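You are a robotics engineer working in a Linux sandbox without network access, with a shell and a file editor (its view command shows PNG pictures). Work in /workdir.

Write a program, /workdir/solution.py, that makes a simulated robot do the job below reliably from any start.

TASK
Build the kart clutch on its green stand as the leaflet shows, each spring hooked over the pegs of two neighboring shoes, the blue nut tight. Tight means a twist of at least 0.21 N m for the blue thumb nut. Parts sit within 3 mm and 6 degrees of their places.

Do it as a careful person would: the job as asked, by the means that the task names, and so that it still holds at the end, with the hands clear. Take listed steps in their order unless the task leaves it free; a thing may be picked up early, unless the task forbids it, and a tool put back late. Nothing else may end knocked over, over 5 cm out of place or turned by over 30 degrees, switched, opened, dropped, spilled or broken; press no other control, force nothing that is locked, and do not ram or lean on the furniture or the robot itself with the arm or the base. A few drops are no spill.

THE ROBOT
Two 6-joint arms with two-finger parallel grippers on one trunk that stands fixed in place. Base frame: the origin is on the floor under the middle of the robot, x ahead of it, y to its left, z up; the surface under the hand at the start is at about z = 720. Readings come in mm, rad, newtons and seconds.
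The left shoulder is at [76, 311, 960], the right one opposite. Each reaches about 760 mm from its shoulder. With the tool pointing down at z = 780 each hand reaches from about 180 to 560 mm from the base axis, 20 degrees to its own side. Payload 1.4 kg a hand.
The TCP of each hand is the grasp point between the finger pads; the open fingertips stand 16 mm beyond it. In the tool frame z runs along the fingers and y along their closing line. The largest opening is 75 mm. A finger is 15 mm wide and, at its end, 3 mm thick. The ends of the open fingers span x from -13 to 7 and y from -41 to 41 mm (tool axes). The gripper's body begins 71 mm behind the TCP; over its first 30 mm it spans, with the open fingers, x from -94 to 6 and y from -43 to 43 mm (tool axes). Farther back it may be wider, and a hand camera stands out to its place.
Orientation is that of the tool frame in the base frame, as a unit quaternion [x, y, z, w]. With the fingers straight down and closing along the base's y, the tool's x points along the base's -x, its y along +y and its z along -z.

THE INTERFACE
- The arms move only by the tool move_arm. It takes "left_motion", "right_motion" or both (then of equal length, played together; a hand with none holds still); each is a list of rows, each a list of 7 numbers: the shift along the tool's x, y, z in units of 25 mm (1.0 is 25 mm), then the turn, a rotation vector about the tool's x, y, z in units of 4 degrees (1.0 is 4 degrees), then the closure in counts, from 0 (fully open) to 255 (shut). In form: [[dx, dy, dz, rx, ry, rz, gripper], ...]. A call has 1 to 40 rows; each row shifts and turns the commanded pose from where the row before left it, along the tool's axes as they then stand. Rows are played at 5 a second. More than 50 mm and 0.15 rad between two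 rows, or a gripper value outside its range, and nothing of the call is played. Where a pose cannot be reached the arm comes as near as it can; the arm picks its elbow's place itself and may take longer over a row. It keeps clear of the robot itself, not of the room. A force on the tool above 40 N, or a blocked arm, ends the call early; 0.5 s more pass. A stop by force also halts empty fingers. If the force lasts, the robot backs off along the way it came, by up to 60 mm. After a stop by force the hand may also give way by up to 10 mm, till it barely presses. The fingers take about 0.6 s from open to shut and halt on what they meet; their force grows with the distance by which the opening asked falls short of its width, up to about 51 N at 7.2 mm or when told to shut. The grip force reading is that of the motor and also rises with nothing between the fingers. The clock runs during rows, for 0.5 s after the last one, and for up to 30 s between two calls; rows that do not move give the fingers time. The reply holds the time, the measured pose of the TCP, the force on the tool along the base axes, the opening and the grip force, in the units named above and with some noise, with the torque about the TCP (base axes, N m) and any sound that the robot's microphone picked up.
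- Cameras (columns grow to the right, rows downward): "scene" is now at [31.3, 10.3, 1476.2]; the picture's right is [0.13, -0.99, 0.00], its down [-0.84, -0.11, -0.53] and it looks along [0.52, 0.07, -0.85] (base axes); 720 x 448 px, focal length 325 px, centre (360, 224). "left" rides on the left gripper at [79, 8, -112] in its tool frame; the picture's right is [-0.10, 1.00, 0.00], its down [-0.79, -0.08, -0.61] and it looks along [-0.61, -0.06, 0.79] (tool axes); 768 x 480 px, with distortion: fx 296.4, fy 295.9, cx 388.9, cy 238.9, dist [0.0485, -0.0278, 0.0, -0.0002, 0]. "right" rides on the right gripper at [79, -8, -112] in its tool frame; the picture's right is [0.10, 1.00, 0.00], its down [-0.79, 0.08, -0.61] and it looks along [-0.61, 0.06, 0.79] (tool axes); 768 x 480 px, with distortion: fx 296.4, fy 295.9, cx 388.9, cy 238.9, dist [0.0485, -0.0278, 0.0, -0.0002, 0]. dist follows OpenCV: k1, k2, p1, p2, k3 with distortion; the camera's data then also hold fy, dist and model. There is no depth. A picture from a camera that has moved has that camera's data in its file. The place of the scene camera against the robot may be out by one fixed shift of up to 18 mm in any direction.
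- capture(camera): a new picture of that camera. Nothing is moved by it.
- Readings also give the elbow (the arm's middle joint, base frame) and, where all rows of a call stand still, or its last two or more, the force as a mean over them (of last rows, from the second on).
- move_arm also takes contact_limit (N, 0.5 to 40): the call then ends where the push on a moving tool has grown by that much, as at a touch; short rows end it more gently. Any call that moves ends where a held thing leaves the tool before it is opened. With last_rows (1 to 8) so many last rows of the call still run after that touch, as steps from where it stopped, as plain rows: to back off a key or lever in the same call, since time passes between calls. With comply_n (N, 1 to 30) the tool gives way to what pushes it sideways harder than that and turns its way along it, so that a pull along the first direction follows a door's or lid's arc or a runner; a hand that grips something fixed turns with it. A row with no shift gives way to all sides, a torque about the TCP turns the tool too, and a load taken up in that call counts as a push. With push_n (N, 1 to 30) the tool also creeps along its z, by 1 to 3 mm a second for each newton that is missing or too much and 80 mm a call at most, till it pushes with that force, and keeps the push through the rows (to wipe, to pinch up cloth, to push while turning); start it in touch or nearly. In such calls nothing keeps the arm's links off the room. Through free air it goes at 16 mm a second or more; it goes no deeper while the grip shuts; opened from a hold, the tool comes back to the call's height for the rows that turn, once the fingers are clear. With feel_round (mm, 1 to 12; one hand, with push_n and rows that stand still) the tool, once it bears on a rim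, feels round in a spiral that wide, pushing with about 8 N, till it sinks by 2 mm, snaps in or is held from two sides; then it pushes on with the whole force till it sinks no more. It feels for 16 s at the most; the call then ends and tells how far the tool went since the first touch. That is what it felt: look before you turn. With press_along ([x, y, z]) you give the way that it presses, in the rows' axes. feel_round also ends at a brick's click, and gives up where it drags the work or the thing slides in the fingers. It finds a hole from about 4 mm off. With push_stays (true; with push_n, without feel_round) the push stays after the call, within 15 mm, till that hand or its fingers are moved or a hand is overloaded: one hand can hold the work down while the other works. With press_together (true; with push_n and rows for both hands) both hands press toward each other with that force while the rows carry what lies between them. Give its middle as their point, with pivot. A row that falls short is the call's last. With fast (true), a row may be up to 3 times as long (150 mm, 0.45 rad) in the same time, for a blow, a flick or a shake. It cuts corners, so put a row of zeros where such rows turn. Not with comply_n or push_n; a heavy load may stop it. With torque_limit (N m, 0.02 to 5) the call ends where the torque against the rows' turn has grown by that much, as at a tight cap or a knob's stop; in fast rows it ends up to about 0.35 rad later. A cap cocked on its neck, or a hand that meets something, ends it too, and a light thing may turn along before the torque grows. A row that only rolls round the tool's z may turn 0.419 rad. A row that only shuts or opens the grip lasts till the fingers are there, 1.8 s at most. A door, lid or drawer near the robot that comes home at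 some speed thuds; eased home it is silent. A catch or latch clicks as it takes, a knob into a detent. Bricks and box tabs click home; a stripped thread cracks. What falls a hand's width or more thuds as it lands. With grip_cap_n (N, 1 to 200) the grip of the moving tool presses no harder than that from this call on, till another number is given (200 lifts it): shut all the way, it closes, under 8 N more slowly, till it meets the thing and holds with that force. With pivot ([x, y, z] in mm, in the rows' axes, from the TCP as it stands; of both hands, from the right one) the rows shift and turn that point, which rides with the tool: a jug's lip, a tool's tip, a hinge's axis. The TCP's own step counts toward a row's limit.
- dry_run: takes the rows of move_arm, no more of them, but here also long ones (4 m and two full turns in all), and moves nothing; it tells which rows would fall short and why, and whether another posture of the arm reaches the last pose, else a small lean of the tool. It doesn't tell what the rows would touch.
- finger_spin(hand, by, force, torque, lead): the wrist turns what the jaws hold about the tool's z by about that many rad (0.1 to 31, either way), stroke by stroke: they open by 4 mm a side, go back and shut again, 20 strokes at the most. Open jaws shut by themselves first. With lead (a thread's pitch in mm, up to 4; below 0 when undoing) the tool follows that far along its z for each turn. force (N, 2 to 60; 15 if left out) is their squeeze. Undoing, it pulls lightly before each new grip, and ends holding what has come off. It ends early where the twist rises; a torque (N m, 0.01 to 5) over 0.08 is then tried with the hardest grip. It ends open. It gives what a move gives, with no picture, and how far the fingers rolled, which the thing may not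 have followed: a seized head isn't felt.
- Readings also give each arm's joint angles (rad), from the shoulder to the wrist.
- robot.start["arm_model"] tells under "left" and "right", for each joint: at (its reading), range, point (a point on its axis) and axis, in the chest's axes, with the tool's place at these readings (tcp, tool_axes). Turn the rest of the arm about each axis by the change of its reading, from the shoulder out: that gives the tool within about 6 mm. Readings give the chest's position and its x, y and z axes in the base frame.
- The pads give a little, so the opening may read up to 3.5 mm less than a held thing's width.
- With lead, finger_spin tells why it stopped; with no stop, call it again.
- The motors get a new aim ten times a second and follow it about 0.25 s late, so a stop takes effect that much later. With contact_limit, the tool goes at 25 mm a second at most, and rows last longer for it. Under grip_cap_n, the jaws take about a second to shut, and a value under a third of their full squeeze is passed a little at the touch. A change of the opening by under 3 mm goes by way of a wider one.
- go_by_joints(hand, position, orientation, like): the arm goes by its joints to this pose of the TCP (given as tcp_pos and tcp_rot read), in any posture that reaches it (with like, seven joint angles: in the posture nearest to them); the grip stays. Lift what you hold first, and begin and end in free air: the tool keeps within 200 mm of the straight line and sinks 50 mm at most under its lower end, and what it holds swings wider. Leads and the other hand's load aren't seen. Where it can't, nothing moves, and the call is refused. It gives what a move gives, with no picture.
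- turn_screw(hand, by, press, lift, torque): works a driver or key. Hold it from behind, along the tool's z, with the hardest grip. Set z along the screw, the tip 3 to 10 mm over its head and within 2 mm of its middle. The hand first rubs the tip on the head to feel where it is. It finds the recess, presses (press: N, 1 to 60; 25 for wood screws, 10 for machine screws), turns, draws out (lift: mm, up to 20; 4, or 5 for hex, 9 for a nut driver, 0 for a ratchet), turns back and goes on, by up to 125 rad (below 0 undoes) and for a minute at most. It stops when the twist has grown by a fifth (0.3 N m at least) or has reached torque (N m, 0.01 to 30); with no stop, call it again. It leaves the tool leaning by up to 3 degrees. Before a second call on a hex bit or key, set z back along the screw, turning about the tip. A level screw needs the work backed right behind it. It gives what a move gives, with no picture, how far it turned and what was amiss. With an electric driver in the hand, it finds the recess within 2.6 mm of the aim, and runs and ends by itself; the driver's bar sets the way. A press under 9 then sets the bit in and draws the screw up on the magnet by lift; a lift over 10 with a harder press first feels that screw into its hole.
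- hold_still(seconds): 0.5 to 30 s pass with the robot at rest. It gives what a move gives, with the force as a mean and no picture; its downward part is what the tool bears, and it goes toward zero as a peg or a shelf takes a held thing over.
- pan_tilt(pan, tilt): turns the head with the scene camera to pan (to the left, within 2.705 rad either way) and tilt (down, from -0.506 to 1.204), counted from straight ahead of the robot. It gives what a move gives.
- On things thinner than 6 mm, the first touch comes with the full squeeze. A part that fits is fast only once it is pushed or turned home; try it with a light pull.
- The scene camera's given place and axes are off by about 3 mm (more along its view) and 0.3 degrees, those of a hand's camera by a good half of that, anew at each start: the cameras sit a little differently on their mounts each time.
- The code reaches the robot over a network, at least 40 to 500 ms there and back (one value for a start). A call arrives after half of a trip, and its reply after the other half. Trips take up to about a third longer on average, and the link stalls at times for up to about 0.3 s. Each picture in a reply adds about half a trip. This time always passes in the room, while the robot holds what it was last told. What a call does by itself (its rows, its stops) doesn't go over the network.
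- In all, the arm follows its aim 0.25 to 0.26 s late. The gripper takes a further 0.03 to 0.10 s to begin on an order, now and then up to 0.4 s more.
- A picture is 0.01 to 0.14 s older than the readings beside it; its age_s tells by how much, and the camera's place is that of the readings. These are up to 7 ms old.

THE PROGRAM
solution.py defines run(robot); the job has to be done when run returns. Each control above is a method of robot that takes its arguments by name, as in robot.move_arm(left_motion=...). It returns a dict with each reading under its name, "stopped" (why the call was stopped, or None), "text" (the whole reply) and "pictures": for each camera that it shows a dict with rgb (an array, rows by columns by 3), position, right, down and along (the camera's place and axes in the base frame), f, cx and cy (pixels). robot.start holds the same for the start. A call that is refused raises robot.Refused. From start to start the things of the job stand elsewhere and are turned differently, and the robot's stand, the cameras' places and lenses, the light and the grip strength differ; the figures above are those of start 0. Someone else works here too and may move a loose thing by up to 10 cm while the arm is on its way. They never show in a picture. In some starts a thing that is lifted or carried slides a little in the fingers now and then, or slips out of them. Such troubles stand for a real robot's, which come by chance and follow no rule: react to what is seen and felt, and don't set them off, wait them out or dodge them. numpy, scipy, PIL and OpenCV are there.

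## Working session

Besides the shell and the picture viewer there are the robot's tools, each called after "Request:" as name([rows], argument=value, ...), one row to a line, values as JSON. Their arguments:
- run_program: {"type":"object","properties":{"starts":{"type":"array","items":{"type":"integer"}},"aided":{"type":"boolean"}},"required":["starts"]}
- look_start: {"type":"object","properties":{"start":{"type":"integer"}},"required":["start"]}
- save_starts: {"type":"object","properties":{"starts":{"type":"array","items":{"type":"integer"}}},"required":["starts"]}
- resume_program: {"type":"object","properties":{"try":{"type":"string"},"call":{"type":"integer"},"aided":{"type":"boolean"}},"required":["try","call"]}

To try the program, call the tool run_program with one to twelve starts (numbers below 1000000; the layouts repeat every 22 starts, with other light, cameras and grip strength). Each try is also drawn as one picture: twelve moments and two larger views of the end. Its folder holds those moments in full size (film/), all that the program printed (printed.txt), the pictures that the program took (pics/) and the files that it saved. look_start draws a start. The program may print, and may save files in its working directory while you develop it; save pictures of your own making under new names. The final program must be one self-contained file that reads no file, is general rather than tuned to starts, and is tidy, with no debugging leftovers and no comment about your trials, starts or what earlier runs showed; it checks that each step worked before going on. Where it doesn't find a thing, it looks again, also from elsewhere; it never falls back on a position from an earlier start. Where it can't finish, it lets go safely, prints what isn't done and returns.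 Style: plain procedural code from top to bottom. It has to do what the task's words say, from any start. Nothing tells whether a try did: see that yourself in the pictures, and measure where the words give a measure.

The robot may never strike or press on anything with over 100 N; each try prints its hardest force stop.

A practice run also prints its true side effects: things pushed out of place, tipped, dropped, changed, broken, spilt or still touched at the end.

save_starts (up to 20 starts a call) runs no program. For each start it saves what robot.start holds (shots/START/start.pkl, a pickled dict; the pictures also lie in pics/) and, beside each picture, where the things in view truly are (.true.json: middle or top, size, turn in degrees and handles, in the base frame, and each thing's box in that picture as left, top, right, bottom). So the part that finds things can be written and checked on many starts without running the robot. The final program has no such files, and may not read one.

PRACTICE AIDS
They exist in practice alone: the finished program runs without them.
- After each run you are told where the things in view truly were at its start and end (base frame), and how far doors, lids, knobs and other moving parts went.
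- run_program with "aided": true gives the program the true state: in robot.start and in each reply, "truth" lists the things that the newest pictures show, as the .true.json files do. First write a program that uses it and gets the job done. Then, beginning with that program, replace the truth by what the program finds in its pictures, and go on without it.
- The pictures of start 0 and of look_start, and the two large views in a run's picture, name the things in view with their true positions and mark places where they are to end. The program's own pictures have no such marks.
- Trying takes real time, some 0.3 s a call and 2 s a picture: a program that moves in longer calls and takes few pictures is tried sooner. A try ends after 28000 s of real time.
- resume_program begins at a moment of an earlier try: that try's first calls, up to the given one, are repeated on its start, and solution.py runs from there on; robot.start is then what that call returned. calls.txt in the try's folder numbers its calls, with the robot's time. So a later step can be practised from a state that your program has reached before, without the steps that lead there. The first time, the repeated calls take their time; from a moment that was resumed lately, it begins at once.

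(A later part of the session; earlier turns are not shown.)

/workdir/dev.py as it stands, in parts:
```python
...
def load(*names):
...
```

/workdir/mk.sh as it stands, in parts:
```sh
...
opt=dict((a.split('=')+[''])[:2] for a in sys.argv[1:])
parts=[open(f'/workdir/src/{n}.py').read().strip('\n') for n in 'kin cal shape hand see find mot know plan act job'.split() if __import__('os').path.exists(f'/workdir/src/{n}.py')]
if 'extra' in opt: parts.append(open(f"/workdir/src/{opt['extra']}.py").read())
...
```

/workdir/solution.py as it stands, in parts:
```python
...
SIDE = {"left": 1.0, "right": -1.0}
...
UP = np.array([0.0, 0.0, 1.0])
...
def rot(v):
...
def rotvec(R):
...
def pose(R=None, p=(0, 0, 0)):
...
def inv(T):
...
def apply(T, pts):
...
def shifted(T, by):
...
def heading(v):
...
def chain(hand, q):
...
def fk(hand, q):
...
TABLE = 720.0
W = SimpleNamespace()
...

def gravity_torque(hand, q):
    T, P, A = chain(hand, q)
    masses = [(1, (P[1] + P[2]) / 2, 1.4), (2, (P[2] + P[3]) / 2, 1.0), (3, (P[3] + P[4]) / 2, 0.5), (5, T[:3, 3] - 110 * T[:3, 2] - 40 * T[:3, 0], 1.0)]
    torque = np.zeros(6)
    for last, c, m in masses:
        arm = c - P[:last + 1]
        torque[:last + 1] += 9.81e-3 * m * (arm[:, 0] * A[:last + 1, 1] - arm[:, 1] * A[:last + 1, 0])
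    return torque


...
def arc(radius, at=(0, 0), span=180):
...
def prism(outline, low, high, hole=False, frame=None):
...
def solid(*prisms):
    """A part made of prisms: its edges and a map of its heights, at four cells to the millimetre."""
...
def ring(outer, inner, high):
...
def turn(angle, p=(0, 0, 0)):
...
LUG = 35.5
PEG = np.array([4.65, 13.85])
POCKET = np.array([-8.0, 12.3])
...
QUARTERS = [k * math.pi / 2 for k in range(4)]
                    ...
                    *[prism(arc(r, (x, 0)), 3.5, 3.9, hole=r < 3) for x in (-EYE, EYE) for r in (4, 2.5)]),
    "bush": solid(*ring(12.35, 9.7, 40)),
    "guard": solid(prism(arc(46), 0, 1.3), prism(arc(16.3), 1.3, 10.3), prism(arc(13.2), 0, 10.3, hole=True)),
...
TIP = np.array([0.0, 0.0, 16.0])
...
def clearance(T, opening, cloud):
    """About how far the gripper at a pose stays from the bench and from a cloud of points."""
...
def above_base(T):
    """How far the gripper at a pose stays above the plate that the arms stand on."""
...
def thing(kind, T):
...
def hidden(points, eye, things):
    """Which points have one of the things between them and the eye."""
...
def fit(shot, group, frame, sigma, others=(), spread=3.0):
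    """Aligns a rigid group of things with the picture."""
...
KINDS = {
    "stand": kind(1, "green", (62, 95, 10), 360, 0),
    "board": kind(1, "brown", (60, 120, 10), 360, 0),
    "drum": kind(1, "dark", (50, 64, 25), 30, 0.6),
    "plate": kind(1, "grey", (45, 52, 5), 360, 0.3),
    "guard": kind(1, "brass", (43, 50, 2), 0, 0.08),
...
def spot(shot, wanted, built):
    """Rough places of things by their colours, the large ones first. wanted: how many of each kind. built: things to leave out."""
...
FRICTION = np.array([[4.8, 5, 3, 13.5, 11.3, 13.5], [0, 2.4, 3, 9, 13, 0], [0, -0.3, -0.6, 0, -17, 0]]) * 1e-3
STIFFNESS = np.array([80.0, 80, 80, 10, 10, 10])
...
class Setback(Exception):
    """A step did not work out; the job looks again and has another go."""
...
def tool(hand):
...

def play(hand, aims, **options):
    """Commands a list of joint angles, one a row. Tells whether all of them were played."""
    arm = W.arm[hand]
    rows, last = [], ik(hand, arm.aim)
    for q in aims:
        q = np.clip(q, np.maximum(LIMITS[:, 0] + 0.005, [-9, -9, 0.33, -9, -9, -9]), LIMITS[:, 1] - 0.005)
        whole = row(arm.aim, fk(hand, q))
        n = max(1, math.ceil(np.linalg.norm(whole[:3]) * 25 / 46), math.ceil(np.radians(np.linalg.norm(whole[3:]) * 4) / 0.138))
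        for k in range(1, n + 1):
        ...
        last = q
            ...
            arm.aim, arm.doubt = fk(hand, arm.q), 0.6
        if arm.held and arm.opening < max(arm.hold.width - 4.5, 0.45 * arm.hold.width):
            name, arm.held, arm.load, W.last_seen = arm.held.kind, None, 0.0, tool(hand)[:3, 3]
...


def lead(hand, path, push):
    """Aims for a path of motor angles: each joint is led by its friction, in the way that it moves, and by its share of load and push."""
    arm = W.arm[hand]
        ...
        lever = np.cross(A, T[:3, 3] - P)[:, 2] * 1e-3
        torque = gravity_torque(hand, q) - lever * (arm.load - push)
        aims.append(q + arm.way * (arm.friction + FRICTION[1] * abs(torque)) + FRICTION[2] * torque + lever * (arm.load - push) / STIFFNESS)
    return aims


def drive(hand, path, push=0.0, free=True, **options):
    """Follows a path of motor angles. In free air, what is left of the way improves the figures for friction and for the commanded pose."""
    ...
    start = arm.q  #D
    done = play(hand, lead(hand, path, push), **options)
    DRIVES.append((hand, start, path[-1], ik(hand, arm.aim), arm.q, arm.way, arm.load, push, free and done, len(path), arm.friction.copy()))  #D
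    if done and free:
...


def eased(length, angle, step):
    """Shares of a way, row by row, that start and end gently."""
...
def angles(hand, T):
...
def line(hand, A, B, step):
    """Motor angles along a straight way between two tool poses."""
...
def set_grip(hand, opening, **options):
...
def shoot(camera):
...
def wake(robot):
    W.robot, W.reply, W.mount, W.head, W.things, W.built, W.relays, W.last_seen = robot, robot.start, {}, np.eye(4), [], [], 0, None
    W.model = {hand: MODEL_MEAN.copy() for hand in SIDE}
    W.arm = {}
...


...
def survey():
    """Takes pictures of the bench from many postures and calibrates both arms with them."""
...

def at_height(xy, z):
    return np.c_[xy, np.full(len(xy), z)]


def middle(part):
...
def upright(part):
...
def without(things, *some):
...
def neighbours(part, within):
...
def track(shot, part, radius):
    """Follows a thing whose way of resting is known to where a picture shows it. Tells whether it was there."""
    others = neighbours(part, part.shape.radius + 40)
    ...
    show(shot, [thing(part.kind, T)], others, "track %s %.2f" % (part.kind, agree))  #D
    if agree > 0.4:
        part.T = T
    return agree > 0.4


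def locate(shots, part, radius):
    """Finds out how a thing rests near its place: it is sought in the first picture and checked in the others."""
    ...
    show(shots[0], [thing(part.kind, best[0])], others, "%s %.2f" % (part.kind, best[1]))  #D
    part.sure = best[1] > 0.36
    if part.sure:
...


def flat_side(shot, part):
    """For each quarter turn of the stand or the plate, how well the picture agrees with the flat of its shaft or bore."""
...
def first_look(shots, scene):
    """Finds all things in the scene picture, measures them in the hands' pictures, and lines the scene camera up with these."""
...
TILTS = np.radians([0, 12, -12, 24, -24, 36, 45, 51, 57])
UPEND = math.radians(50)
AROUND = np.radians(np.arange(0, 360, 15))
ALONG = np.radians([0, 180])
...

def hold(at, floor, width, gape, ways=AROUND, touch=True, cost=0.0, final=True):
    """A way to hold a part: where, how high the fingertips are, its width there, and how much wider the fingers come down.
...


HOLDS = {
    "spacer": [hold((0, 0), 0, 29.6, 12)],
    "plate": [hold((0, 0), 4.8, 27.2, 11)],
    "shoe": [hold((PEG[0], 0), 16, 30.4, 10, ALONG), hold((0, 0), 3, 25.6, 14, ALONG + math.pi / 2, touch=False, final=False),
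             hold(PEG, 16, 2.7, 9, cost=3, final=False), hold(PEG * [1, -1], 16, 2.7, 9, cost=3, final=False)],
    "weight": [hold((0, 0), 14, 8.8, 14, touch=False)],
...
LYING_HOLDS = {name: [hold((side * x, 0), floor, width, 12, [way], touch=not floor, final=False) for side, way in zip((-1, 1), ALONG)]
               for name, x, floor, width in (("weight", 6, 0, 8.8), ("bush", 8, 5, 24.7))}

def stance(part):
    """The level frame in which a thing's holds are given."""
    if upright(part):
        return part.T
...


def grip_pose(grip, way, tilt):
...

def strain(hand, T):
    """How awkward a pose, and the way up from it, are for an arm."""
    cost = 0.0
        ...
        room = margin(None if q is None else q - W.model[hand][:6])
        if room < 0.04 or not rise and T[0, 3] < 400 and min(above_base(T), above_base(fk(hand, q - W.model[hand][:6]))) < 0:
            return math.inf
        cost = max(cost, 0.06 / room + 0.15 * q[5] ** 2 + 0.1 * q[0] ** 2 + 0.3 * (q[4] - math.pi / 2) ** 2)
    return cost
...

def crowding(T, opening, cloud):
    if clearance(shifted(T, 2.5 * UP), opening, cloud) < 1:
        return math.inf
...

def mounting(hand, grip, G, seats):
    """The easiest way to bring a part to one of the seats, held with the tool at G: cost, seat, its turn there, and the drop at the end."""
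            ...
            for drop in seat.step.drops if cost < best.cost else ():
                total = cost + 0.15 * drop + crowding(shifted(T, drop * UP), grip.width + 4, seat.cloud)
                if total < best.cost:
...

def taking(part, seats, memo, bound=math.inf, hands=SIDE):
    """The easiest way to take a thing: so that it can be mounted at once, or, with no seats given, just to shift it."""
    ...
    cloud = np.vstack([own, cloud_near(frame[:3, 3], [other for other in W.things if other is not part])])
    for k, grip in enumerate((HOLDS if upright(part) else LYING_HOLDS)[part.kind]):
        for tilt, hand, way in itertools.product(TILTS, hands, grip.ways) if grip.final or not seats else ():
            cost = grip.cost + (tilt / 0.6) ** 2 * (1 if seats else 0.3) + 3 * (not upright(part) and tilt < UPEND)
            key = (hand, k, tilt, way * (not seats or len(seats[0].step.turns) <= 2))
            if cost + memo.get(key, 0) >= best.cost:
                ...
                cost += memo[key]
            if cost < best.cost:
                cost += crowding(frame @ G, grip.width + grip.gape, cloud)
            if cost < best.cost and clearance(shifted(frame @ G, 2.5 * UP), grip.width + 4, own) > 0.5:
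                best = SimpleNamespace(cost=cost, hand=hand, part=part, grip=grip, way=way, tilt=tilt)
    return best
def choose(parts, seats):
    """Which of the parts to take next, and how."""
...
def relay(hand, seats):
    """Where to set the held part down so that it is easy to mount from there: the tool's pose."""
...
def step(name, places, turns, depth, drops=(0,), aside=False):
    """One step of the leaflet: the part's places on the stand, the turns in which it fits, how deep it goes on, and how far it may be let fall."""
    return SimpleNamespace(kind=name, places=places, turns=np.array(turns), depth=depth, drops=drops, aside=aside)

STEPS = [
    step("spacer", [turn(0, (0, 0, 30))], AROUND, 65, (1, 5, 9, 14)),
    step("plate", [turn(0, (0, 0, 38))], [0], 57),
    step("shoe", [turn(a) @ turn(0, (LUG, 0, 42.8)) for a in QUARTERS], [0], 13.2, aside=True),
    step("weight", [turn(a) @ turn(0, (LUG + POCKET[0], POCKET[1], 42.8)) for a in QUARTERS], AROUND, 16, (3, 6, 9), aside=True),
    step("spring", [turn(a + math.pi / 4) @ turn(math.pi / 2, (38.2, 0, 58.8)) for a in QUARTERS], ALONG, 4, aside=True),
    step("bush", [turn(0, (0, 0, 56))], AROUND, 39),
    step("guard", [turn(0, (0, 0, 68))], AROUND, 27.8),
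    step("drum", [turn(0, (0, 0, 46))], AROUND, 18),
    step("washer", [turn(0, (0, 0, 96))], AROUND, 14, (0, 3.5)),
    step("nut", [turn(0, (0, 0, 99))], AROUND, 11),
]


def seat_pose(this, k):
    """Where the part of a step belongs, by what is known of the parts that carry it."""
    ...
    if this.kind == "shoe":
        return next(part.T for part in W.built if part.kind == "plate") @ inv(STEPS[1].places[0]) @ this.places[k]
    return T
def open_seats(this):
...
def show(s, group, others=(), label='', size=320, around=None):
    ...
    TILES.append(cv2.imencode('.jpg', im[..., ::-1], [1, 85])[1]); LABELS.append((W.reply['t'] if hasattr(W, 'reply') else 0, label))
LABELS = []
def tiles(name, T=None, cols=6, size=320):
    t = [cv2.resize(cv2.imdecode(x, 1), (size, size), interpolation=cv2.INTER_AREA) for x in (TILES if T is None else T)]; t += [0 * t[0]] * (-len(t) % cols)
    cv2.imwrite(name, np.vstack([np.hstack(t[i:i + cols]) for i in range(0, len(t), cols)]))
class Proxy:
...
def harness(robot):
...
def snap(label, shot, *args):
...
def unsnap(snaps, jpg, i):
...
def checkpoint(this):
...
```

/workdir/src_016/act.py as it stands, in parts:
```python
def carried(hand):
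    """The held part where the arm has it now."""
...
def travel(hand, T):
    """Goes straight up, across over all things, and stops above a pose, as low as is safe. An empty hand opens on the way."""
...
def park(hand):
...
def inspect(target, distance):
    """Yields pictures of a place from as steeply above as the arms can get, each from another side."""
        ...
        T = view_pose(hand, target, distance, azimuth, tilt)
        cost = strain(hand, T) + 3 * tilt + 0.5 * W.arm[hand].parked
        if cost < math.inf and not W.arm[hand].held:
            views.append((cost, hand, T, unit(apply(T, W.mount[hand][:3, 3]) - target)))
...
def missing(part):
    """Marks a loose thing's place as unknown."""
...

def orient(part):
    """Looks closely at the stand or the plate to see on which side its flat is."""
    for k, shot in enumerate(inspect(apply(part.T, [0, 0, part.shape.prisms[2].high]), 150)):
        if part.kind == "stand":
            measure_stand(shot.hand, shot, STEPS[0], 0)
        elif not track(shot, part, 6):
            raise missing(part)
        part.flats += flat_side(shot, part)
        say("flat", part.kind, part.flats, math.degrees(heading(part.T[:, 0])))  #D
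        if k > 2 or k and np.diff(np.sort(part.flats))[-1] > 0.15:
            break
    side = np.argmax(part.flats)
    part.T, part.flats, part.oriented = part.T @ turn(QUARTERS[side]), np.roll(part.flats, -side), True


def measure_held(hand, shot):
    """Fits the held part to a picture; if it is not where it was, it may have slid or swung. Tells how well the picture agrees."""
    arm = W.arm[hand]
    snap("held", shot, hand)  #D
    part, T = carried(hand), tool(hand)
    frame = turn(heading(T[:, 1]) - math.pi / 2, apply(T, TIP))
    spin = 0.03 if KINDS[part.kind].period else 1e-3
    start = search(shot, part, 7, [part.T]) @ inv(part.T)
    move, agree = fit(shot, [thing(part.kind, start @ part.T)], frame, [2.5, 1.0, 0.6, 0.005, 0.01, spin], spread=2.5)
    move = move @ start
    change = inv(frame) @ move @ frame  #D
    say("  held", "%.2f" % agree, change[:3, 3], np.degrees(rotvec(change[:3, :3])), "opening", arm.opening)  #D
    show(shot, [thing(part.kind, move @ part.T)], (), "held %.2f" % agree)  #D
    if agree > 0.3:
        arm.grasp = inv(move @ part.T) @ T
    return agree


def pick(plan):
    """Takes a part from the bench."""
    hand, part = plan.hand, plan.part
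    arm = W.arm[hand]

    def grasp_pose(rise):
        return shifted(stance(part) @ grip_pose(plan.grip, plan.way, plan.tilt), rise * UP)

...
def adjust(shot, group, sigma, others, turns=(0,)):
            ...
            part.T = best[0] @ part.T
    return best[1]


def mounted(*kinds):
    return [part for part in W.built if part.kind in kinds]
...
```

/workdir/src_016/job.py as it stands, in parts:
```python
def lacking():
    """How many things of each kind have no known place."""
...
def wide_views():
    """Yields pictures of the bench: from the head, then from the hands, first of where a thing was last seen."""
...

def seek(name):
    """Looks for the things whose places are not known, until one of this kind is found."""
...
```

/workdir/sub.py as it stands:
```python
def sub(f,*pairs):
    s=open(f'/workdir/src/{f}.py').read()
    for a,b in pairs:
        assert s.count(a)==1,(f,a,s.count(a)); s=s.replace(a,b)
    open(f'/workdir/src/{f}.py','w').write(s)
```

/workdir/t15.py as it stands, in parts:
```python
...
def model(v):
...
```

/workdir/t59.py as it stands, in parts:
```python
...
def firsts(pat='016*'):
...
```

```bash
cd /workdir && for r in 4 14 1; do echo == $r; grep -E "turned lag|seen|STOP|SETB|NUT turned" runs/016_start$r/log.txt | sed 's/\["[lr].*//' | cut -c1-170 | tail -14; done; grep -l slipped runs/*/log.txt; python3 t51.py '016*' | awk '/^[a-z]/{print} /contact z \[/{print}' | cut -c1-100 | head -90
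```

```text
== 4
 657   turned lag -0.004 [-1.01 -0.03 -1.03] [0.15, -0.02, 0.12] 16.2
 663   seen 0.78 [-1.21  0.04 -1.85] [ 0.02  0.49 -0.  ] []
 673   turned lag 0.004 [-1.07 -5.16  0.69] [0.05, 0.07, 0.12] 14.5
 673   NUT turned 20 [-1.07 -5.16  0.69] tq [0.05, 0.07, 0.12] open 30.4 [] 
 688   turned lag -0.001 [-0.93 -1.07  0.54] [0.04, 0.04, 0.12] 14.7
 694   seen 0.25 [-0.39  0.09  0.26] [-0.08  0.63 -0.  ] []
 702   turned lag -0.011 [-0.64 -3.49  0.19] [0.06, -0.04, 0.3] 12.7
 716   turned lag -0.002 [-0.69 -4.37 -0.75] [0.04, -0.12, 0.24] 10.0
 722   seen 0.76 [-0.91  0.01 -3.17] [-0.05  0.4  -0.  ] []
 732 STOP left stopped in row 20 (left hand): the held thing left the tool; the commanded pose is now the measured one 
 732 SETBACK the nut slipped out of the fingers
 989 SETBACK the nut cannot be found
1245 SETBACK the nut cannot be found
1500 SETBACK the nut cannot be found
== 14
1903   seen 0.27 [0.08 0.52 2.37] [-0.73 -2.16 -0.  ] [([460.0, 0.0, 833.0], 164.0, 0)]
1913   turned lag -0.015 [-0.91  0.13  0.01] [-0.04, -0.2, 0.1] 15.5
1913   NUT turned 5 [-0.91  0.13  0.01] tq [-0.04, -0.2, 0.1] open 31.2 [([460.0, 0.0, 832.0], 60.0, 0)] 
1920   seen 0.77 [-0.37  1.37  3.48] [-0.2  0.2 -0. ] [([460.0, 0.0, 832.0], 60.0, 0)]
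1932   turned lag -0.019 [-0.55 -0.77  3.15] [0.07, 0.0, 0.11] 10.8
1932   NUT turned 6 [-0.55 -0.77  3.15] tq [0.07, 0.0, 0.11] open 30.8 [([460.0, 0.0, 832.0], -45.0, 0)] 
1949   turned lag -0.012 [-0.61  0.33  3.83] [-0.02, -0.18, 0.11] 14.1
1956   seen 0.77 [-0.61  1.4   2.94] [-0.27  0.43  0.  ] [([460.0, 0.0, 831.0], -148.0, 0)]
1967   turned lag -0.011 [-0.51 -1.5   2.97] [0.02, -0.01, 0.1] 10.4
1967   NUT turned 8 [-0.51 -1.5   2.97] tq [0.02, -0.01, 0.1] open 30.6 [([460.0, 0.0, 831.0], 105.0, 0)] 
1984   turned lag -0.014 [-0.28  0.87  3.82] [-0.04, -0.17, 0.13] 14.4
1991   seen 0.75 [-0.61  1.32  2.28] [-0.22  0.47  0.  ] [([460.0, 0.0, 831.0], 2.0, 0)]
2002   turned lag -0.016 [-0.93  0.32 -1.92] [0.07, -0.01, 0.11] 12.5
2002   NUT turned 10 [-0.93  0.32 -1.92] tq [0.07, -0.01, 0.11] open 30.5 [([460.0, 0.0, 830.0], -104.0, 0)] 
== 1
1673   NUT turned 3 [-1.48  2.4   3.6 ] tq [-0.08, -0.09, 0.09] open 30.6 [([460.0, 150.0, 833.0], -50.0, 0)] 
1680   seen 0.85 [0.72 0.51 5.64] [-0.64  0.33  0.  ] [([460.0, 150.0, 833.0], -50.0, 0)]
1691   turned lag -0.017 [-0.99  1.78  2.68] [-0.03, -0.09, 0.12] 13.7
1691   NUT turned 4 [-0.99  1.78  2.68] tq [-0.03, -0.09, 0.12] open 31.0 [([460.0, 150.0, 832.0], -169.0, 0)] 
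1698   seen 0.57 [0.06 0.14 6.23] [ 0.12 -0.13  0.  ] [([460.0, 150.0, 832.0], -169.0, 0)]
1709   turned lag -0.016 [-1.4   2.15  1.95] [0.06, -0.08, 0.15] 12.8
1709   NUT turned 5 [-1.4   2.15  1.95] tq [0.06, -0.08, 0.15] open 31.3 [([460.0, 150.0, 832.0], 71.0, 0)] 
1717   seen 0.87 [0.47 0.94 4.14] [-0.21  0.5   0.  ] [([460.0, 150.0, 832.0], 71.0, 0)]
1728   turned lag -0.014 [-1.16  2.09  1.07] [0.0, 0.0, 0.15] 14.0
1743   turned lag -0.017 [-1.05  1.75 -1.67] [-0.02, -0.06, 0.14] 12.8
1743   NUT turned 7 [-1.05  1.75 -1.67] tq [-0.02, -0.06, 0.14] open 31.3 [([460.0, 150.0, 831.0], -168.0, 0)] 
1750   seen 0.38 [ 0.03 -0.01 -2.77] [-1.52  0.8  -0.  ] [([460.0, 150.0, 831.0], -168.0, 0)]
1759   turned lag -0.018 [-1.03  1.68 -4.57] [-0.03, -0.11, 0.14] 14.8
1759   NUT turned 8 [-1.03  1.68 -4.57] tq [-0.03, -0.11, 0.14] open 31.6 [([460.0, 150.0, 830.0], 72.0, 0)] 
runs/016_start1/log.txt
runs/016_start3/log.txt
runs/016_start4/log.txt
runs/016_start5/log.txt
spacer
   016_start1 154 n 4 standz 719.84 contact z [-1.5 -1.2 -1.2] mean [ 2.4 -0.4] sd  last [  0.6   0.
   016_start14 170 n 5 standz 719.57 contact z [-4.9 -2.3  6.9] mean [0.7 0.7] sd [3. 2.] last [  0.
   016_start5 156 n 3 standz 719.78 contact z [-1.4 -1.3 -1.3] mean [-1.3  3. ] sd  last [ -0.1  -0.
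plate
   016_start17 312 n 24 standz 720.74 contact z [-3.7 -1.9 -0.8] mean [0.6 0.4] sd [1.4 0.9] last [ 
   016_start2 206 n 3 standz 718.8 contact z [0.5 0.6 0.6] mean [-2.9  1.3] sd  last [ -0.3   0.4 -1
shoe
   016_start1 310 n 5 standz 720.13 contact z [-0.2 -0.1  0.1] mean [ 0.6 -0.7] sd [0.6 0.5] last [ 
   016_start1 433 n 3 standz 719.32 contact z [-0. -0. -0.] mean [-1.  0.] sd  last [-0.4  0.1 -9.4]
   016_start11 254 n 3 standz 719.43 contact z [-0.4 -0.4 -0.3] mean [-1.3  1.9] sd  last [ -1.7   1
   016_start11 321 n 4 standz 719.58 contact z [-1.2 -1.2 -1. ] mean [-1.8  0.2] sd  last [ -0.3  -0
   016_start14 438 n 8 standz 719.52 contact z [-0.5 -0.2  0.1] mean [-0.7  2.1] sd [1.4 1.6] last [
   016_start17 634 n 13 standz 719.81 contact z [-0.7 -0.6 -0.2] mean [-0.1 -1.2] sd [0.7 0.9] last 
   016_start17 771 n 2 standz 720.11 contact z [-1.5 -1.5 -1.5] mean [ 2.3 -1.4] sd  last [ -0.1  -0
   016_start17 966 n 4 standz 722.28 contact z [-2.9 -2.6 -2.2] mean [-1.2 -1.1] sd  last [ -0.5   0
   016_start2 259 n 2 standz 719.8 contact z [-0.6 -0.6 -0.6] mean [0.9 0.4] sd  last [ -1.2   1.  -
   016_start2 439 n 10 standz 720.39 contact z [-0.7 -0.6  2.5] mean [-0.2 -0.6] sd [1.1 0.8] last [
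   016_start5 264 n 3 standz 719.68 contact z [-0.6 -0.5 -0.4] mean [-1.8 -1.9] sd  last [ -1.9   1.
   016_start5 357 n 3 standz 719.69 contact z [-0.4 -0.4 -0.4] mean [-1.9  0.2] sd  last [ -0.    1.
weight
   016_start1 580 n 2 standz 720.22 contact z [-1.7 -1.7 -1.7] mean [-4.1  0.9] sd  last [ -1.1   1.
   016_start1 637 n 3 standz 720.32 contact z [-1.9 -1.5 -1.1] mean [3.7 3.1] sd  last [  0.3   1.3 
   016_start1 821 n 2 standz 720.24 contact z [-1.2 -1.2 -1.2] mean [2.2 4.8] sd  last [  0.1   0.8 
   016_start11 602 n 4 standz 719.42 contact z [-1.2 -1.1 -1.1] mean [4.2 7.4] sd  last [ 2.2  2.6 -
   016_start11 676 n 2 standz 718.57 contact z [-0.4 -0.4 -0.4] mean [7.6 4.1] sd  last [  1.    0.3
   016_start14 636 n 2 standz 720.3 contact z [-1. -1. -1.] mean [ 3.6 -0.7] sd  last [ 0.4 -0.7 -9.
   016_start14 693 n 8 standz 721.09 contact z [-2.9 -1.9 -1.6] mean [-1.5 -1.6] sd [1.1 0.7] last [
   016_start14 801 n 24 standz 720.38 contact z [-2.7 -2.3 -1.9] mean [ 1.3 -1.2] sd [1.5 1.7] last 
   016_start14 1158 n 2 standz 719.52 contact z [2.8 2.8 2.8] mean [4.3 2.4] sd  last [ 3.6  2.5 -8.
   016_start17 1137 n 4 standz 719.69 contact z [-2.1 -1.8 -1.5] mean [ 0.9 -0.6] sd  last [ -0.2   
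   016_start2 556 n 24 standz 721.03 contact z [0.2 1.2 2.4] mean [-0.7  2.3] sd [3.4 1.5] last [-2.
   016_start2 892 n 2 standz 721.05 contact z [-0.8 -0.8 -0.8] mean [ 3.2 -0.1] sd  last [  0.2   0.
   016_start2 982 n 2 standz 720.98 contact z [0.1 0.1 0.1] mean [4.  3.7] sd  last [-0.3 -0.3 -9.7]
   016_start5 972 n 2 standz 720.18 contact z [-2. -2. -2.] mean [ 0.9 -0.9] sd  last [ 0.2 -0.7 -9.
   016_start5 1024 n 3 standz 719.85 contact z [-1.  -0.9 -0.8] mean [3.1 1. ] sd  last [  1.3   0.6
   016_start5 1079 n 2 standz 719.38 contact z [0.2 0.2 0.2] mean [5.9 2. ] sd  last [  0.4  -0.9 -1
   016_start5 1171 n 2 standz 719.69 contact z [-2.5 -2.5 -2.5] mean [-3.8  0.3] sd  last [ -1.1  -0
spring
   016_start1 1204 n 2 standz 719.74 contact z [-0.6 -0.6 -0.6] mean [-0.6 -1.7] sd  last [-0.8 -1. 
   016_start11 729 n 3 standz 719.25 contact z [-1.7 -1.6 -1.4] mean [-1.2 -3. ] sd  last [ 0.8 -0.9
   016_start11 790 n 3 standz 717.95 contact z [-0.8 -0.7 -0.7] mean [ 3.  -0.3] sd  last [ 2.   0. 
   016_start11 856 n 2 standz 718.6 contact z [-0.1 -0.1 -0.1] mean [3.  0.2] sd  last [ 1.3  0.7 -4
   016_start2 1114 n 2 standz 720.52 contact z [-0.8 -0.8 -0.8] mean [-0.5  1.1] sd  last [-1.2  1.1
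   016_start2 1357 n 3 standz 719.84 contact z [-0.3 -0.3 -0.2] mean [ 3.3 -0. ] sd  last [ 1.6 -0.5
   016_start5 1460 n 3 standz 717.84 contact z [-0.7 -0.7 -0.6] mean [-1.  -1.3] sd  last [ 0.8  0.2
bush
   016_start1 1257 n 3 standz 719.73 contact z [-4.5 -3.1 -1.7] mean [0.7 0.8] sd  last [ 2.  -1.6 -
   016_start11 994 n 24 standz 719.18 contact z [-0.9  0.1  0.9] mean [-0.3  0.9] sd [1.  0.8] last 
   016_start11 1222 n 24 standz 718.6 contact z [-4.7 -3.6 -2.8] mean [0.5 1.1] sd [0.7 0.5] last [ 
   016_start11 1454 n 24 standz 718.86 contact z [-1.9 -0.7  0. ] mean [-0.2  1.3] sd [1.1 0.7] last
   016_start11 1687 n 24 standz 719.65 contact z [-2.6 -2.4 -2.1] mean [-0.1  0.8] sd [0.9 0.6] last
   016_start14 1525 n 6 standz 720.16 contact z [-5.  -4.1 -3.6] mean [-0.8 -0.1] sd [0.8 0.7] last 
   016_start2 1414 n 8 standz 721.99 contact z [-3.4 -3.1 -2.7] mean [-0.4  0.8] sd [0.5 0.7] last [
guard
   016_start2 1509 n 24 standz 722.35 contact z [-4.5 -3.7 -3.4] mean [0.4 0.2] sd [1.2 1. ] last [ 
   016_start2 1728 n 24 standz 723.04 contact z [-4.4 -4.1 -3.7] mean [-0.1  0.5] sd [1.1 1.3] last 
   016_start2 1950 n 24 standz 723.12 contact z [-4.1 -3.9 -3.6] mean [0.7 0.3] sd [0.9 0.7] last [ 
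   016_start2 2172 n 24 standz 723.44 contact z [-5.1 -3.9 -3.6] mean [0.4 0.7] sd [1.1 0.9] last [ 
drum
   016_start1 1353 n 15 standz 720.76 contact z [-4.6 -3.4 -2.9] mean [ 5.7 -2.5] sd [2.5 1.2] last 
   016_start14 1658 n 2 standz 720.16 contact z [-2. -2. -2.] mean [ 2.7 -0.1] sd  last [ 1.2  0.  -
   016_start5 1624 n 8 standz 720.49 contact z [-4.4 -4.2 -0.8] mean [ 5.6 -4.3] sd [1.7 0.6] last [
washer
   016_start1 1518 n 2 standz 721.12 contact z [-2. -2. -2.] mean [6.5 5. ] sd  last [  0.6   0.  -1
   016_start3 179 n 5 standz 720.18 contact z [-3.8 -3.3 -2.9] mean [2.1 0.7] sd [0.5 0.6] last [ 0.
   016_start4 195 n 12 standz 720.96 contact z [-4.9 -4.7 -4.5] mean [ 0.1 -0.7] sd [1.4 0.6] last [
nut
```

```bash
cd /workdir && grep -B12 -A6 "slipped" runs/016_start5/log.txt | cut -c1-200; grep -B8 -A3 "slipped" runs/016_start1/log.txt | cut -c1-200; python3 lg.py 016_start5 | cut -c1-200
```

```text
 810   slid [ 0.48 -1.21  0.72] 0
 810   stand 0.74 [466.12  45.9  719.71] [-0.23  0.12 -0.15] [-0.11  0.32  0.04]
 810     adjust plate 0.74 [0.19 0.03 0.01] 0.2
 810   held 0.82 [-0.08 -0.02  0.08] [-0.06 -0.69 -0.09] opening 30.3
 816   stand 0.74 [465.8   46.24 720.04] [-0.3  -0.29  0.32] [-0.15  0.35  0.1 ]
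 816     adjust plate 0.74 [0.08 0.04 0.03] 0.2
 816     adjust shoe 0.80 [0.25 0.14 0.09] -0.8
 816   seated 0.83 [-0.01 -0.7   1.03]
 816 # 419 shoe
 816 pick shoe [ 582.97 -101.77  720.54] right w 2.7 tilt 24 way 270 cost 7.5
 830   down [-2.96  4.68  4.02]
 831   grip 0.0 2.7 38.8 [-1.34  2.81  4.06]
 833 SETBACK the shoe slipped out of the fingers
 833 # 428 shoe
 859 seek shoe [583.43 -99.95 719.56] True
 859 # 436 shoe
 859 pick shoe [583.43 -99.95 719.56] left w 30.4 tilt 51 way 180 cost 5.5
 882   down [ 0.57 -2.67  0.27]
 883   grip 30.6 30.4 55.3 [ 0.79 -2.69  0.43]
 721     adjust plate 0.59 [0.07 0.05 0.02] -0.1
 721     adjust shoe 0.80 [ 0.17 -0.68  0.06] -5.0
 721   seated 0.87 [ 0.14 -0.39 -0.89]
 721 # 313 weight
 721 pick weight [ 388.88 -199.6   724.32] right w 8.8 tilt 51 way 180 cost 5.0
 738   down [-2.35 -1.46 -0.74]
 739   grip 7.4 8.8 50.3 [-0.83 -0.63 -0.45]
 741 STOP right stopped in row 8 (right hand): the held thing left the tool; the commanded pose is now the measured one ["right joints allow a turn about the tool's z of: [1.571, -2.443]", 'stopped in
 741 SETBACK the weight slipped out of the fingers
 741 # 322 weight
 759 seek weight [ 379.58 -195.23  724.37] True
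 759 # 329 weight
== 016_start5

142 spacer l29.6 t12 g(-0.6,-0.3,0.8) h0.70(1.3,-0.3,-0.8) M0 p3 z2.8 S0.65(0.3,-0.3,-0.4)
205 plate l27.2 t12 g(0.2,-0.0,-0.5) h0.69(0.4,-0.3,0.2) M0 p1 z0.2 S0.63(-0.1,0.0,0.3)
241 shoe r30.4 t12 g(-0.6,-0.5,-2.0) h0.82(1.8,0.2,1.1) M3 p3 z0.3 S0.70(-0.3,-0.0,0.5)
302 shoe r30.4 t12 g(0.3,1.0,-1.0) h0.78(-1.1,0.2,0.5) relay
332 shoe l30.4 t0 g(-0.1,-0.3,-1.5) h0.78(-0.0,-0.1,1.4) M2 p3 z1.0 S0.75(0.0,0.4,0.8)
394 shoe r30.4 t-24 g(-0.1,0.1,-0.5) h0.77(0.3,0.1,1.0) relay
433 shoe r30.4 t12 g(0.2,1.3,-1.2) h0.83(-0.6,0.2,0.6) relay
460 shoe r30.4 t12 g(1.9,0.1,0.4) h0.75(-2.0,0.2,-0.8) relay
485 shoe r30.4 t12 g(2.4,0.6,0.6) h0.74(-2.9,0.2,-0.9) relay
509 shoe r30.4 t12 g(1.6,0.2,-0.2) h0.75(-1.8,0.2,-0.5) relay
533 shoe r30.4 t12 g(0.2,0.5,-1.8) h0.76(0.1,0.1,1.0) relay
557 shoe r30.4 t12 g(0.8,0.7,0.1) h0.74(-0.9,0.1,-0.3) relay
581 shoe r30.4 t12 g(0.3,0.2,-0.5) h0.75(-0.5,0.1,0.0) relay
607 shoe r30.4 t12 g(1.2,0.6,0.2) h0.75(-1.5,0.1,-0.3) relay
631 shoe r30.4 t12 g(1.1,0.2,0.0) h0.76(-1.2,0.1,-0.4) relay
656 shoe r30.4 t12 g(0.8,-0.4,-1.4) h0.75(-0.8,0.1,0.7) relay
680 shoe r30.4 t12 g(0.1,0.7,-1.8) h0.75(-0.2,0.2,0.9) relay
706 shoe r30.4 t12 g(1.3,0.5,-0.4) h0.75(-1.7,0.1,-0.1) relay
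731 shoe r30.4 t12 g(0.1,-0.2,-1.7) h0.75(0.7,0.1,1.1) relay
755 shoe r30.4 t12 g(2.1,0.5,0.6) h0.75(-2.2,0.2,-0.9) relay
780 shoe r30.4 t12 g(0.0,-0.2,-1.2) h0.78(0.8,0.1,0.4) M0 p1 z0.7 S0.83(-0.0,-0.7,1.0)
816 shoe r2.7 t24 g(-1.3,2.8,4.1)
     833 SETBACK the shoe slipped out of the fingers
     859 seek shoe [583.43 -99.95 719.56] True
859 shoe l30.4 t51 g(0.8,-2.7,0.4) h0.64(-1.7,-0.2,-0.8) relay
899 shoe l30.4 t24 g(0.1,1.2,-0.9) h0.80(-1.1,-0.1,0.4) M1 p1 z-0.9 S0.79(-0.4,0.0,0.5)
942 weight r8.8 t-12 g(1.1,-3.0,0.7) h0.00(-1.2,-0.0,-0.0) M0 H0.00(-1.9,-0.2,-0.0) H0.00(-1.3,-0.3,-0.0) p2 z4.5 H0.00(-1.6,1.1,-0.1) S0.62(-0.6,0.3,-0.4)
1003 weight r8.8 t24 g(2.4,3.1,2.2) h0.79(1.1,0.4,-0.5) M3 p3 z3.4 H0.35(-2.5,-6.3,0.0) S0.86(-0.2,-0.5,-0.6)
1062 weight r8.8 t36 g(1.2,1.5,2.7) h0.80(-5.5,-0.3,-0.6) M2 p2 z3.6 H0.35(4.1,-8.2,-0.5) S0.80(-0.0,-0.2,-0.6)
1109 weight r8.8 t45 g(-0.4,1.3,0.1) h0.87(-0.1,0.6,0.3) relay
1146 weight l8.8 t12 g(2.0,-1.1,0.2) h0.88(-0.4,-0.2,0.3) M1 H0.82(-2.6,0.6,0.3) p2 z2.9 H0.53(-6.4,-0.7,0.1) S0.87(0.0,0.0,-0.4)
1201 spring r7.1 t0 g(1.4,-0.5,-0.2) h0.67(0.7,0.4,0.3) M3 p1 z-2.7 S0.74(0.4,-0.2,-0.3)
1257 spring r7.1 t24 g(1.3,2.7,0.1) h0.75(-1.8,0.5,-0.1) M0 p1 z-1.9 S0.66(-0.1,0.3,0.0)
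1304 spring r7.1 t24 g(-1.0,2.4,-1.0) h0.74(-1.8,0.2,0.3) relay
1338 spring l7.1 t0 g(0.3,0.1,-0.7) h0.75(0.3,-0.1,0.5) M2 p1 z0.9 S0.74(-0.0,0.4,0.8)
1388 spring r7.1 t0 g(-0.7,-1.2,-1.7) h0.67(-0.6,0.4,0.4) relay
1434 spring l7.1 t12 g(0.9,1.7,-0.3) h0.82(2.1,-0.2,0.2) M1 p3 z-1.0 S0.68(0.6,0.6,0.2)
1500 bush r24.7 t24 g(-0.2,-2.8,-3.8) h0.62(5.4,0.6,1.2) M0 p1 z14.2 wiggled z4.7 wiggled z-1.5 H0.67(-4.9,-0.1,1.4) S0.77(-0.3,-0.0,-0.3)
1561 guard l32.6 t12 g(1.0,0.6,-0.6) h0.67(-0.3,-0.2,0.2) M0 p1 z0.8 S0.73(0.2,-0.1,0.0)
1608 drum l41 t36 g(-0.1,-0.9,-0.7) h0.64(0.1,-0.2,0.1) M0 H0.39(-1.9,-0.7,-0.3) p8 z11.0 wiggled z9.9 wiggled z-2.5 H0.52(1.8,-0.0,0.0) S0.58(-0.0,0.1,0.0)
1719 washer r29.4 t24 g(1.6,-0.6,1.3) h0.70(0.1,0.2,-0.8) M0 p1 z3.3 S0.70(1.1,0.4,-0.7)
1764 nut l31.8 t12 g(-6.7,2.6,-1.9) h0.78(6.5,-0.3,1.7) M0
     1789 strokes -1.4728365344779826 -0.0 90.0
```

```bash
cd /workdir && python3 - <<'EOF'
from sub import sub
sub('cal',
('''def gravity_torque(hand, q):
    T, P, A = chain(hand, q)
    masses = [(1, (P[1] + P[2]) / 2, 1.4), (2, (P[2] + P[3]) / 2, 1.0), (3, (P[3] + P[4]) / 2, 0.5), (5, T[:3, 3] - 110 * T[:3, 2] - 40 * T[:3, 0], 1.0)]
''','''def gravity_torque(hand, q):
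    T, P, A = chain(hand, q)
    masses = [(1, (P[1] + P[2]) / 2, 1.4), (2, (P[2] + P[3]) / 2, 1.0), (3, (P[3] + P[4]) / 2, 0.5),
              (5, T[:3, 3] - 110 * T[:3, 2] - 40 * T[:3, 0], 1.0), (5, T[:3, 3], W.arm[hand].load / 9.81)]
'''))
sub('shape',
('"bush": solid(*ring(12.35, 9.7, 40)),','"bush": solid(prism(arc(12.35), 0, 40, rounded=True), prism(arc(9.7), 0, 40, hole=True)),'))
sub('mot',
('''def lead(hand, path, push):
    """Aims for a path of motor angles: each joint is led by its friction, in the way that it moves, and by its share of load and push."""''',
'''def lead(hand, path):
    """Aims for a path of motor angles: each joint is led by its friction, in the way that it moves, and by its share of the load."""'''),
('''        torque = gravity_torque(hand, q) - lever * (arm.load - push)
        aims.append(q + arm.way * (arm.friction + FRICTION[1] * abs(torque)) + FRICTION[2] * torque + lever * (arm.load - push) / STIFFNESS)''',
'''        torque = gravity_torque(hand, q)
        aims.append(q + arm.way * (arm.friction + FRICTION[1] * abs(torque)) + FRICTION[2] * torque + lever * arm.load / STIFFNESS)'''),
('def drive(hand, path, push=0.0, free=True, **options):','def drive(hand, path, free=True, **options):'),
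('lead(hand, path, push), **options)','lead(hand, path), **options)'),
('arm.load, push, free and done','arm.load, 0, free and done'),
('''        if arm.held and arm.opening < max(arm.hold.width - 4.5, 0.45 * arm.hold.width):''','''        if arm.held and not gripping(hand, arm.hold.width):'''),
('''def play(hand, aims, **options):''','''def gripping(hand, width):
    """Whether the fingers stand as far apart as they do on something of this width."""
    return max(width - 4.5, 0.45 * width) < W.arm[hand].opening < width + 3


def play(hand, aims, **options):'''),
('''    W.robot, W.reply, W.mount, W.head, W.things, W.built, W.relays, W.last_seen = robot, robot.start, {}, np.eye(4), [], [], 0, None
''','''    W.robot, W.reply, W.mount, W.head = robot, robot.start, {}, np.eye(4)
    W.things, W.built, W.tried, W.relays, W.last_seen = [], [], [], 0, None
'''))
sub('know',
('''    """Follows a thing whose way of resting is known to where a picture shows it. Tells whether it was there."""''',
 '''    """Follows a thing whose way of resting is known to where a picture shows it. Tells how well that agrees: 0 if it is out of sight."""'''),
('''    if agree > 0.4:
        part.T = T
    return agree > 0.4
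''','''    if agree > FOUND:
        part.T = T
    return agree
'''),
('def at_height(xy, z):','FOUND = 0.4\n\n\ndef at_height(xy, z):'),
('def locate(shots, part, radius):','def locate(shots, part, radius, least=0.36):'),
('part.sure = best[1] > 0.36','part.sure = best[1] > least'))
sub('plan',
('''def hold(at, floor, width, gape, ways=AROUND, touch=True, cost=0.0, final=True):''','''def hold(at, floor, width, gape, ways=AROUND, touch=True, cost=0.0, final=True):'''),
('''hold(PEG, 16, 2.7, 9, cost=3, final=False), hold(PEG * [1, -1], 16, 2.7, 9, cost=3, final=False)],''','''hold(PEG, 16, 2.7, 10, cost=4, final=False), hold(PEG * [1, -1], 16, 2.7, 10, cost=4, final=False)],'''),
('''

def stance(part):''','''MOUNTED_SHOE_HOLDS = [hold((PEG[0] + x, 0), 16, 30.4, 10, ALONG, cost=x / 4) for x in (2, 4)]


def stance(part):'''),
('''def strain(hand, T):
    """How awkward a pose, and the way up from it, are for an arm."""''','''def strain(hand, T, spare=1.0):
    """How awkward a pose, and the way up from it, are for an arm. spare: how much of the usual reserve has to be left."""'''),
('''        if room < 0.04 or not rise and T[0, 3] < 400 and min(above_base(T), above_base(fk(hand, q - W.model[hand][:6]))) < 0:
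            return math.inf
        cost = max(cost, 0.06 / room +''','''        if room < 0.04 * spare or not rise and T[0, 3] < 400 and min(above_base(T), above_base(fk(hand, q - W.model[hand][:6]))) < 0:
            return math.inf
        cost = max(cost, 0.06 / max(room, 0.04) +'''),
('''def crowding(T, opening, cloud):
    if clearance(shifted(T, 2.5 * UP), opening, cloud) < 1:''','''def crowding(T, opening, cloud, spare=1.0):
    if clearance(shifted(T, 2.5 * UP), opening, cloud) < 2.5 * spare - 1.5:'''),
('def mounting(hand, grip, G, seats):','def mounting(hand, grip, G, seats, spare=1.0):'),
('''            cost = strain(hand, T)
            for drop''','''            cost = strain(hand, T, spare)
            for drop'''),
('grip.width + 4, seat.cloud)','grip.width + 4, seat.cloud, spare)'),
('''def taking(part, seats, memo, bound=math.inf, hands=SIDE):''','''def doubts(hand, part, T):
    """What speaks against taking a thing with the tool at T: it is hard to see from there, or that has failed before."""
    eye = apply(shifted(T, 30 * UP), W.mount[hand][:3, 3])
    covered = hidden(apply(part.T, part.shape.cloud[::8]) + UP, eye, neighbours(part, 60)).mean()
    alike = [other == hand and np.linalg.norm(P[:3, 3] - T[:3, 3]) < 20 and np.trace(P[:3, :3].T @ T[:3, :3]) > 2.85 for other, P in W.tried]
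    return 6 * covered ** 2 + 3 * sum(alike)


def taking(part, seats, memo, bound=math.inf, holds=None):'''),
('''    for k, grip in enumerate((HOLDS if upright(part) else LYING_HOLDS)[part.kind]):
        for tilt, hand, way in itertools.product(TILTS, hands, grip.ways) if grip.final or not seats else ():
            cost = grip.cost + (tilt / 0.6) ** 2 * (1 if seats else 0.3) + 3 * (not upright(part) and tilt < UPEND)
''','''    for k, grip in enumerate(holds or (HOLDS if upright(part) else LYING_HOLDS)[part.kind]):
        for tilt, hand, way in itertools.product(TILTS, SIDE, grip.ways) if grip.final or not seats else ():
            cost = grip.cost + (tilt / 0.6) ** 2 * (1 if seats else 0.6) + 4 * (not upright(part) and tilt < UPEND) + 3 * (part.kind == "weight" and tilt < 0)
'''),
('''            if cost < best.cost and clearance(shifted(frame @ G, 2.5 * UP), grip.width + 4, own) > 0.5:
                best = SimpleNamespace(cost=cost, hand=hand, part=part, grip=grip, way=way, tilt=tilt)''',
'''            if cost < best.cost:
                cost += doubts(hand, part, frame @ G)
            if cost < best.cost and clearance(shifted(frame @ G, 2.5 * UP), grip.width + 4, own) > 0.5:
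                best = SimpleNamespace(cost=cost, hand=hand, part=part, grip=grip, G=G, tilt=tilt, direct=bool(seats))'''),
('''    """One step of the leaflet: the part's places on the stand, the turns in which it fits, how deep it goes on, and how far it may be let fall."""''',
 '''    """One step of the leaflet: the part's places on the stand, the turns in which it fits, how deep it goes on, and how far it may be let fall.
    aside: its seats lie beside the shaft."""'''),
('''    step("spacer", [turn(0, (0, 0, 30))], AROUND, 65, (1, 5, 9, 14)),
    step("plate", [turn(0, (0, 0, 38))], [0], 57),
    step("shoe", [turn(a) @ turn(0, (LUG, 0, 42.8)) for a in QUARTERS], [0], 13.2, aside=True),
    step("weight", [turn(a) @ turn(0, (LUG + POCKET[0], POCKET[1], 42.8)) for a in QUARTERS], AROUND, 16, (3, 6, 9), aside=True),
    step("spring", [turn(a + math.pi / 4) @ turn(math.pi / 2, (38.2, 0, 58.8)) for a in QUARTERS], ALONG, 4, aside=True),
    step("bush", [turn(0, (0, 0, 56))], AROUND, 39),
    step("guard", [turn(0, (0, 0, 68))], AROUND, 27.8),
    step("drum", [turn(0, (0, 0, 46))], AROUND, 18),
    step("washer", [turn(0, (0, 0, 96))], AROUND, 14, (0, 3.5)),
    step("nut", [turn(0, (0, 0, 99))], AROUND, 11),
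]
''','''    step("spacer", [turn(0, (0, 0, 30))], AROUND, 63.7, (1, 5, 9, 14)),
    step("plate", [turn(0, (0, 0, 38))], [0], 56),
    step("shoe", [turn(a) @ turn(0, (LUG, 0, 43)) for a in QUARTERS], [0], 12.5, aside=True),
    step("weight", [turn(a) @ turn(0, (LUG + POCKET[0], POCKET[1], 43)) for a in QUARTERS], AROUND, 15, (3, 6, 9), aside=True),
    step("spring", [turn(a + math.pi / 4) @ turn(math.pi / 2, (38.2, 0, 59)) for a in QUARTERS], ALONG, 3.3, aside=True),
    step("bush", [turn(0, (0, 0, 55))], AROUND, 38.3),
    step("guard", [turn(0, (0, 0, 68))], AROUND, 26.8),
    step("drum", [turn(0, (0, 0, 45))], AROUND, 16.5),
    step("washer", [turn(0, (0, 0, 95))], AROUND, 12, (0, 3.5)),
    step("nut", [turn(0, (0, 0, 97))], AROUND, 10.5),
]
STEP = {this.kind: this for this in STEPS}
'''),
('''inv(STEPS[1].places[0])''','''inv(STEP["plate"].places[0])'''),
('''    return best[1]


def step(''','''    if best[1] is None:
        raise Setback("there is no place to put the %s" % part.kind)
    return best[1]


def step('''))
s=open('src/act.py').read()
head=s[:s.index('def orient(part):')]
open('src/act.py','w').write(head+'''def orient(part):
    """Looks closely at the stand or the plate to see on which side its flat is."""
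    for k, shot in enumerate(inspect(apply(part.T, [0, 0, part.shape.prisms[2].high]), 150)):
        if part.kind == "stand":
            measure_stand(shot)
        elif track(shot, part, 6) < FOUND:
            raise missing(part)
        part.flats += flat_side(shot, part)
        say("flat", part.kind, part.flats, math.degrees(heading(part.T[:, 0])))  #D
        if k > 2 or k and np.diff(np.sort(part.flats))[-1] > 0.15:
            break
    side = np.argmax(part.flats)
    part.T, part.flats, part.oriented = part.T @ turn(QUARTERS[side]), np.roll(part.flats, -side), True


def tip_frame(T):
    """The level frame at the fingertips of a tool pose, with y along the fingers' closing line."""
    return turn(heading(T[:, 1]) - math.pi / 2, apply(T, TIP))


def best_fit(shot, part, frame, sigma, others, starts):
    """Fits a thing from several starts, given as shifts in the frame. Returns its best pose and how well that agrees."""
    fits = [fit(shot, [part], frame, sigma, others, 2.0, pose(None, frame[:3, :3] @ start)) for start in starts]
    move, agree = max(fits, key=lambda result: result[1])
    return move @ part.T, agree


def measure_held(hand, shot, fresh=False):
    """Fits the held part to a picture. Just gripped, its height is known; later it stays as it was, unless it has plainly slid or swung.
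    Tells whether the grasp was changed."""
    arm = W.arm[hand]
    snap("held", shot, hand, fresh)  #D
    part, frame = carried(hand), tip_frame(tool(hand))
    others = neighbours(part, part.shape.radius + 20)
    spin = 0.015 if KINDS[part.kind].period else 1e-3
    if fresh:
        least = 0.3
        T, agree = best_fit(shot, part, frame, [1.5, 0.5, 0.2, 0.003, 0.003, spin], others, [(x, 0, 0) for x in (0, -2.5, 2.5)])
    else:
        least = max(0.4, 0.08 + fit(shot, [part], frame, [0.15, 0.15, 0.1, 1e-3, 1e-3, 1e-3], others, 1.0)[1])
        T, agree = best_fit(shot, part, frame, [0.5, 0.3, 3, 0.005, 0.03, spin], others, [(0, 0, z) for z in (0, 2.5, -2.5, -5)])
    change = inv(frame) @ T @ inv(part.T) @ frame  #D
    say("  held", "%.2f" % agree, change[:3, 3], np.degrees(rotvec(change[:3, :3])), "least %.2f" % least, "FRESH" if fresh else "SLID" if agree > least else "")  #D
    show(shot, [thing(part.kind, T if agree > least else part.T)], others, "held %.2f %.2f" % (agree, least))  #D
    if agree > least:
        arm.grasp = inv(T) @ tool(hand)
    return agree > least


def reach_down(plan):
    """Brings the open fingers down around a part, correcting for where the soft arm comes to rest. Returns the tool's pose on the part."""
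    hand, part, grip = plan.hand, plan.part, plan.grip
    aim = np.zeros(3)
    for _ in range(4):
        move(hand, shifted(stance(part) @ plan.G, aim + 16 * UP), 10, free=not aim.any())
        shot = shoot(hand)
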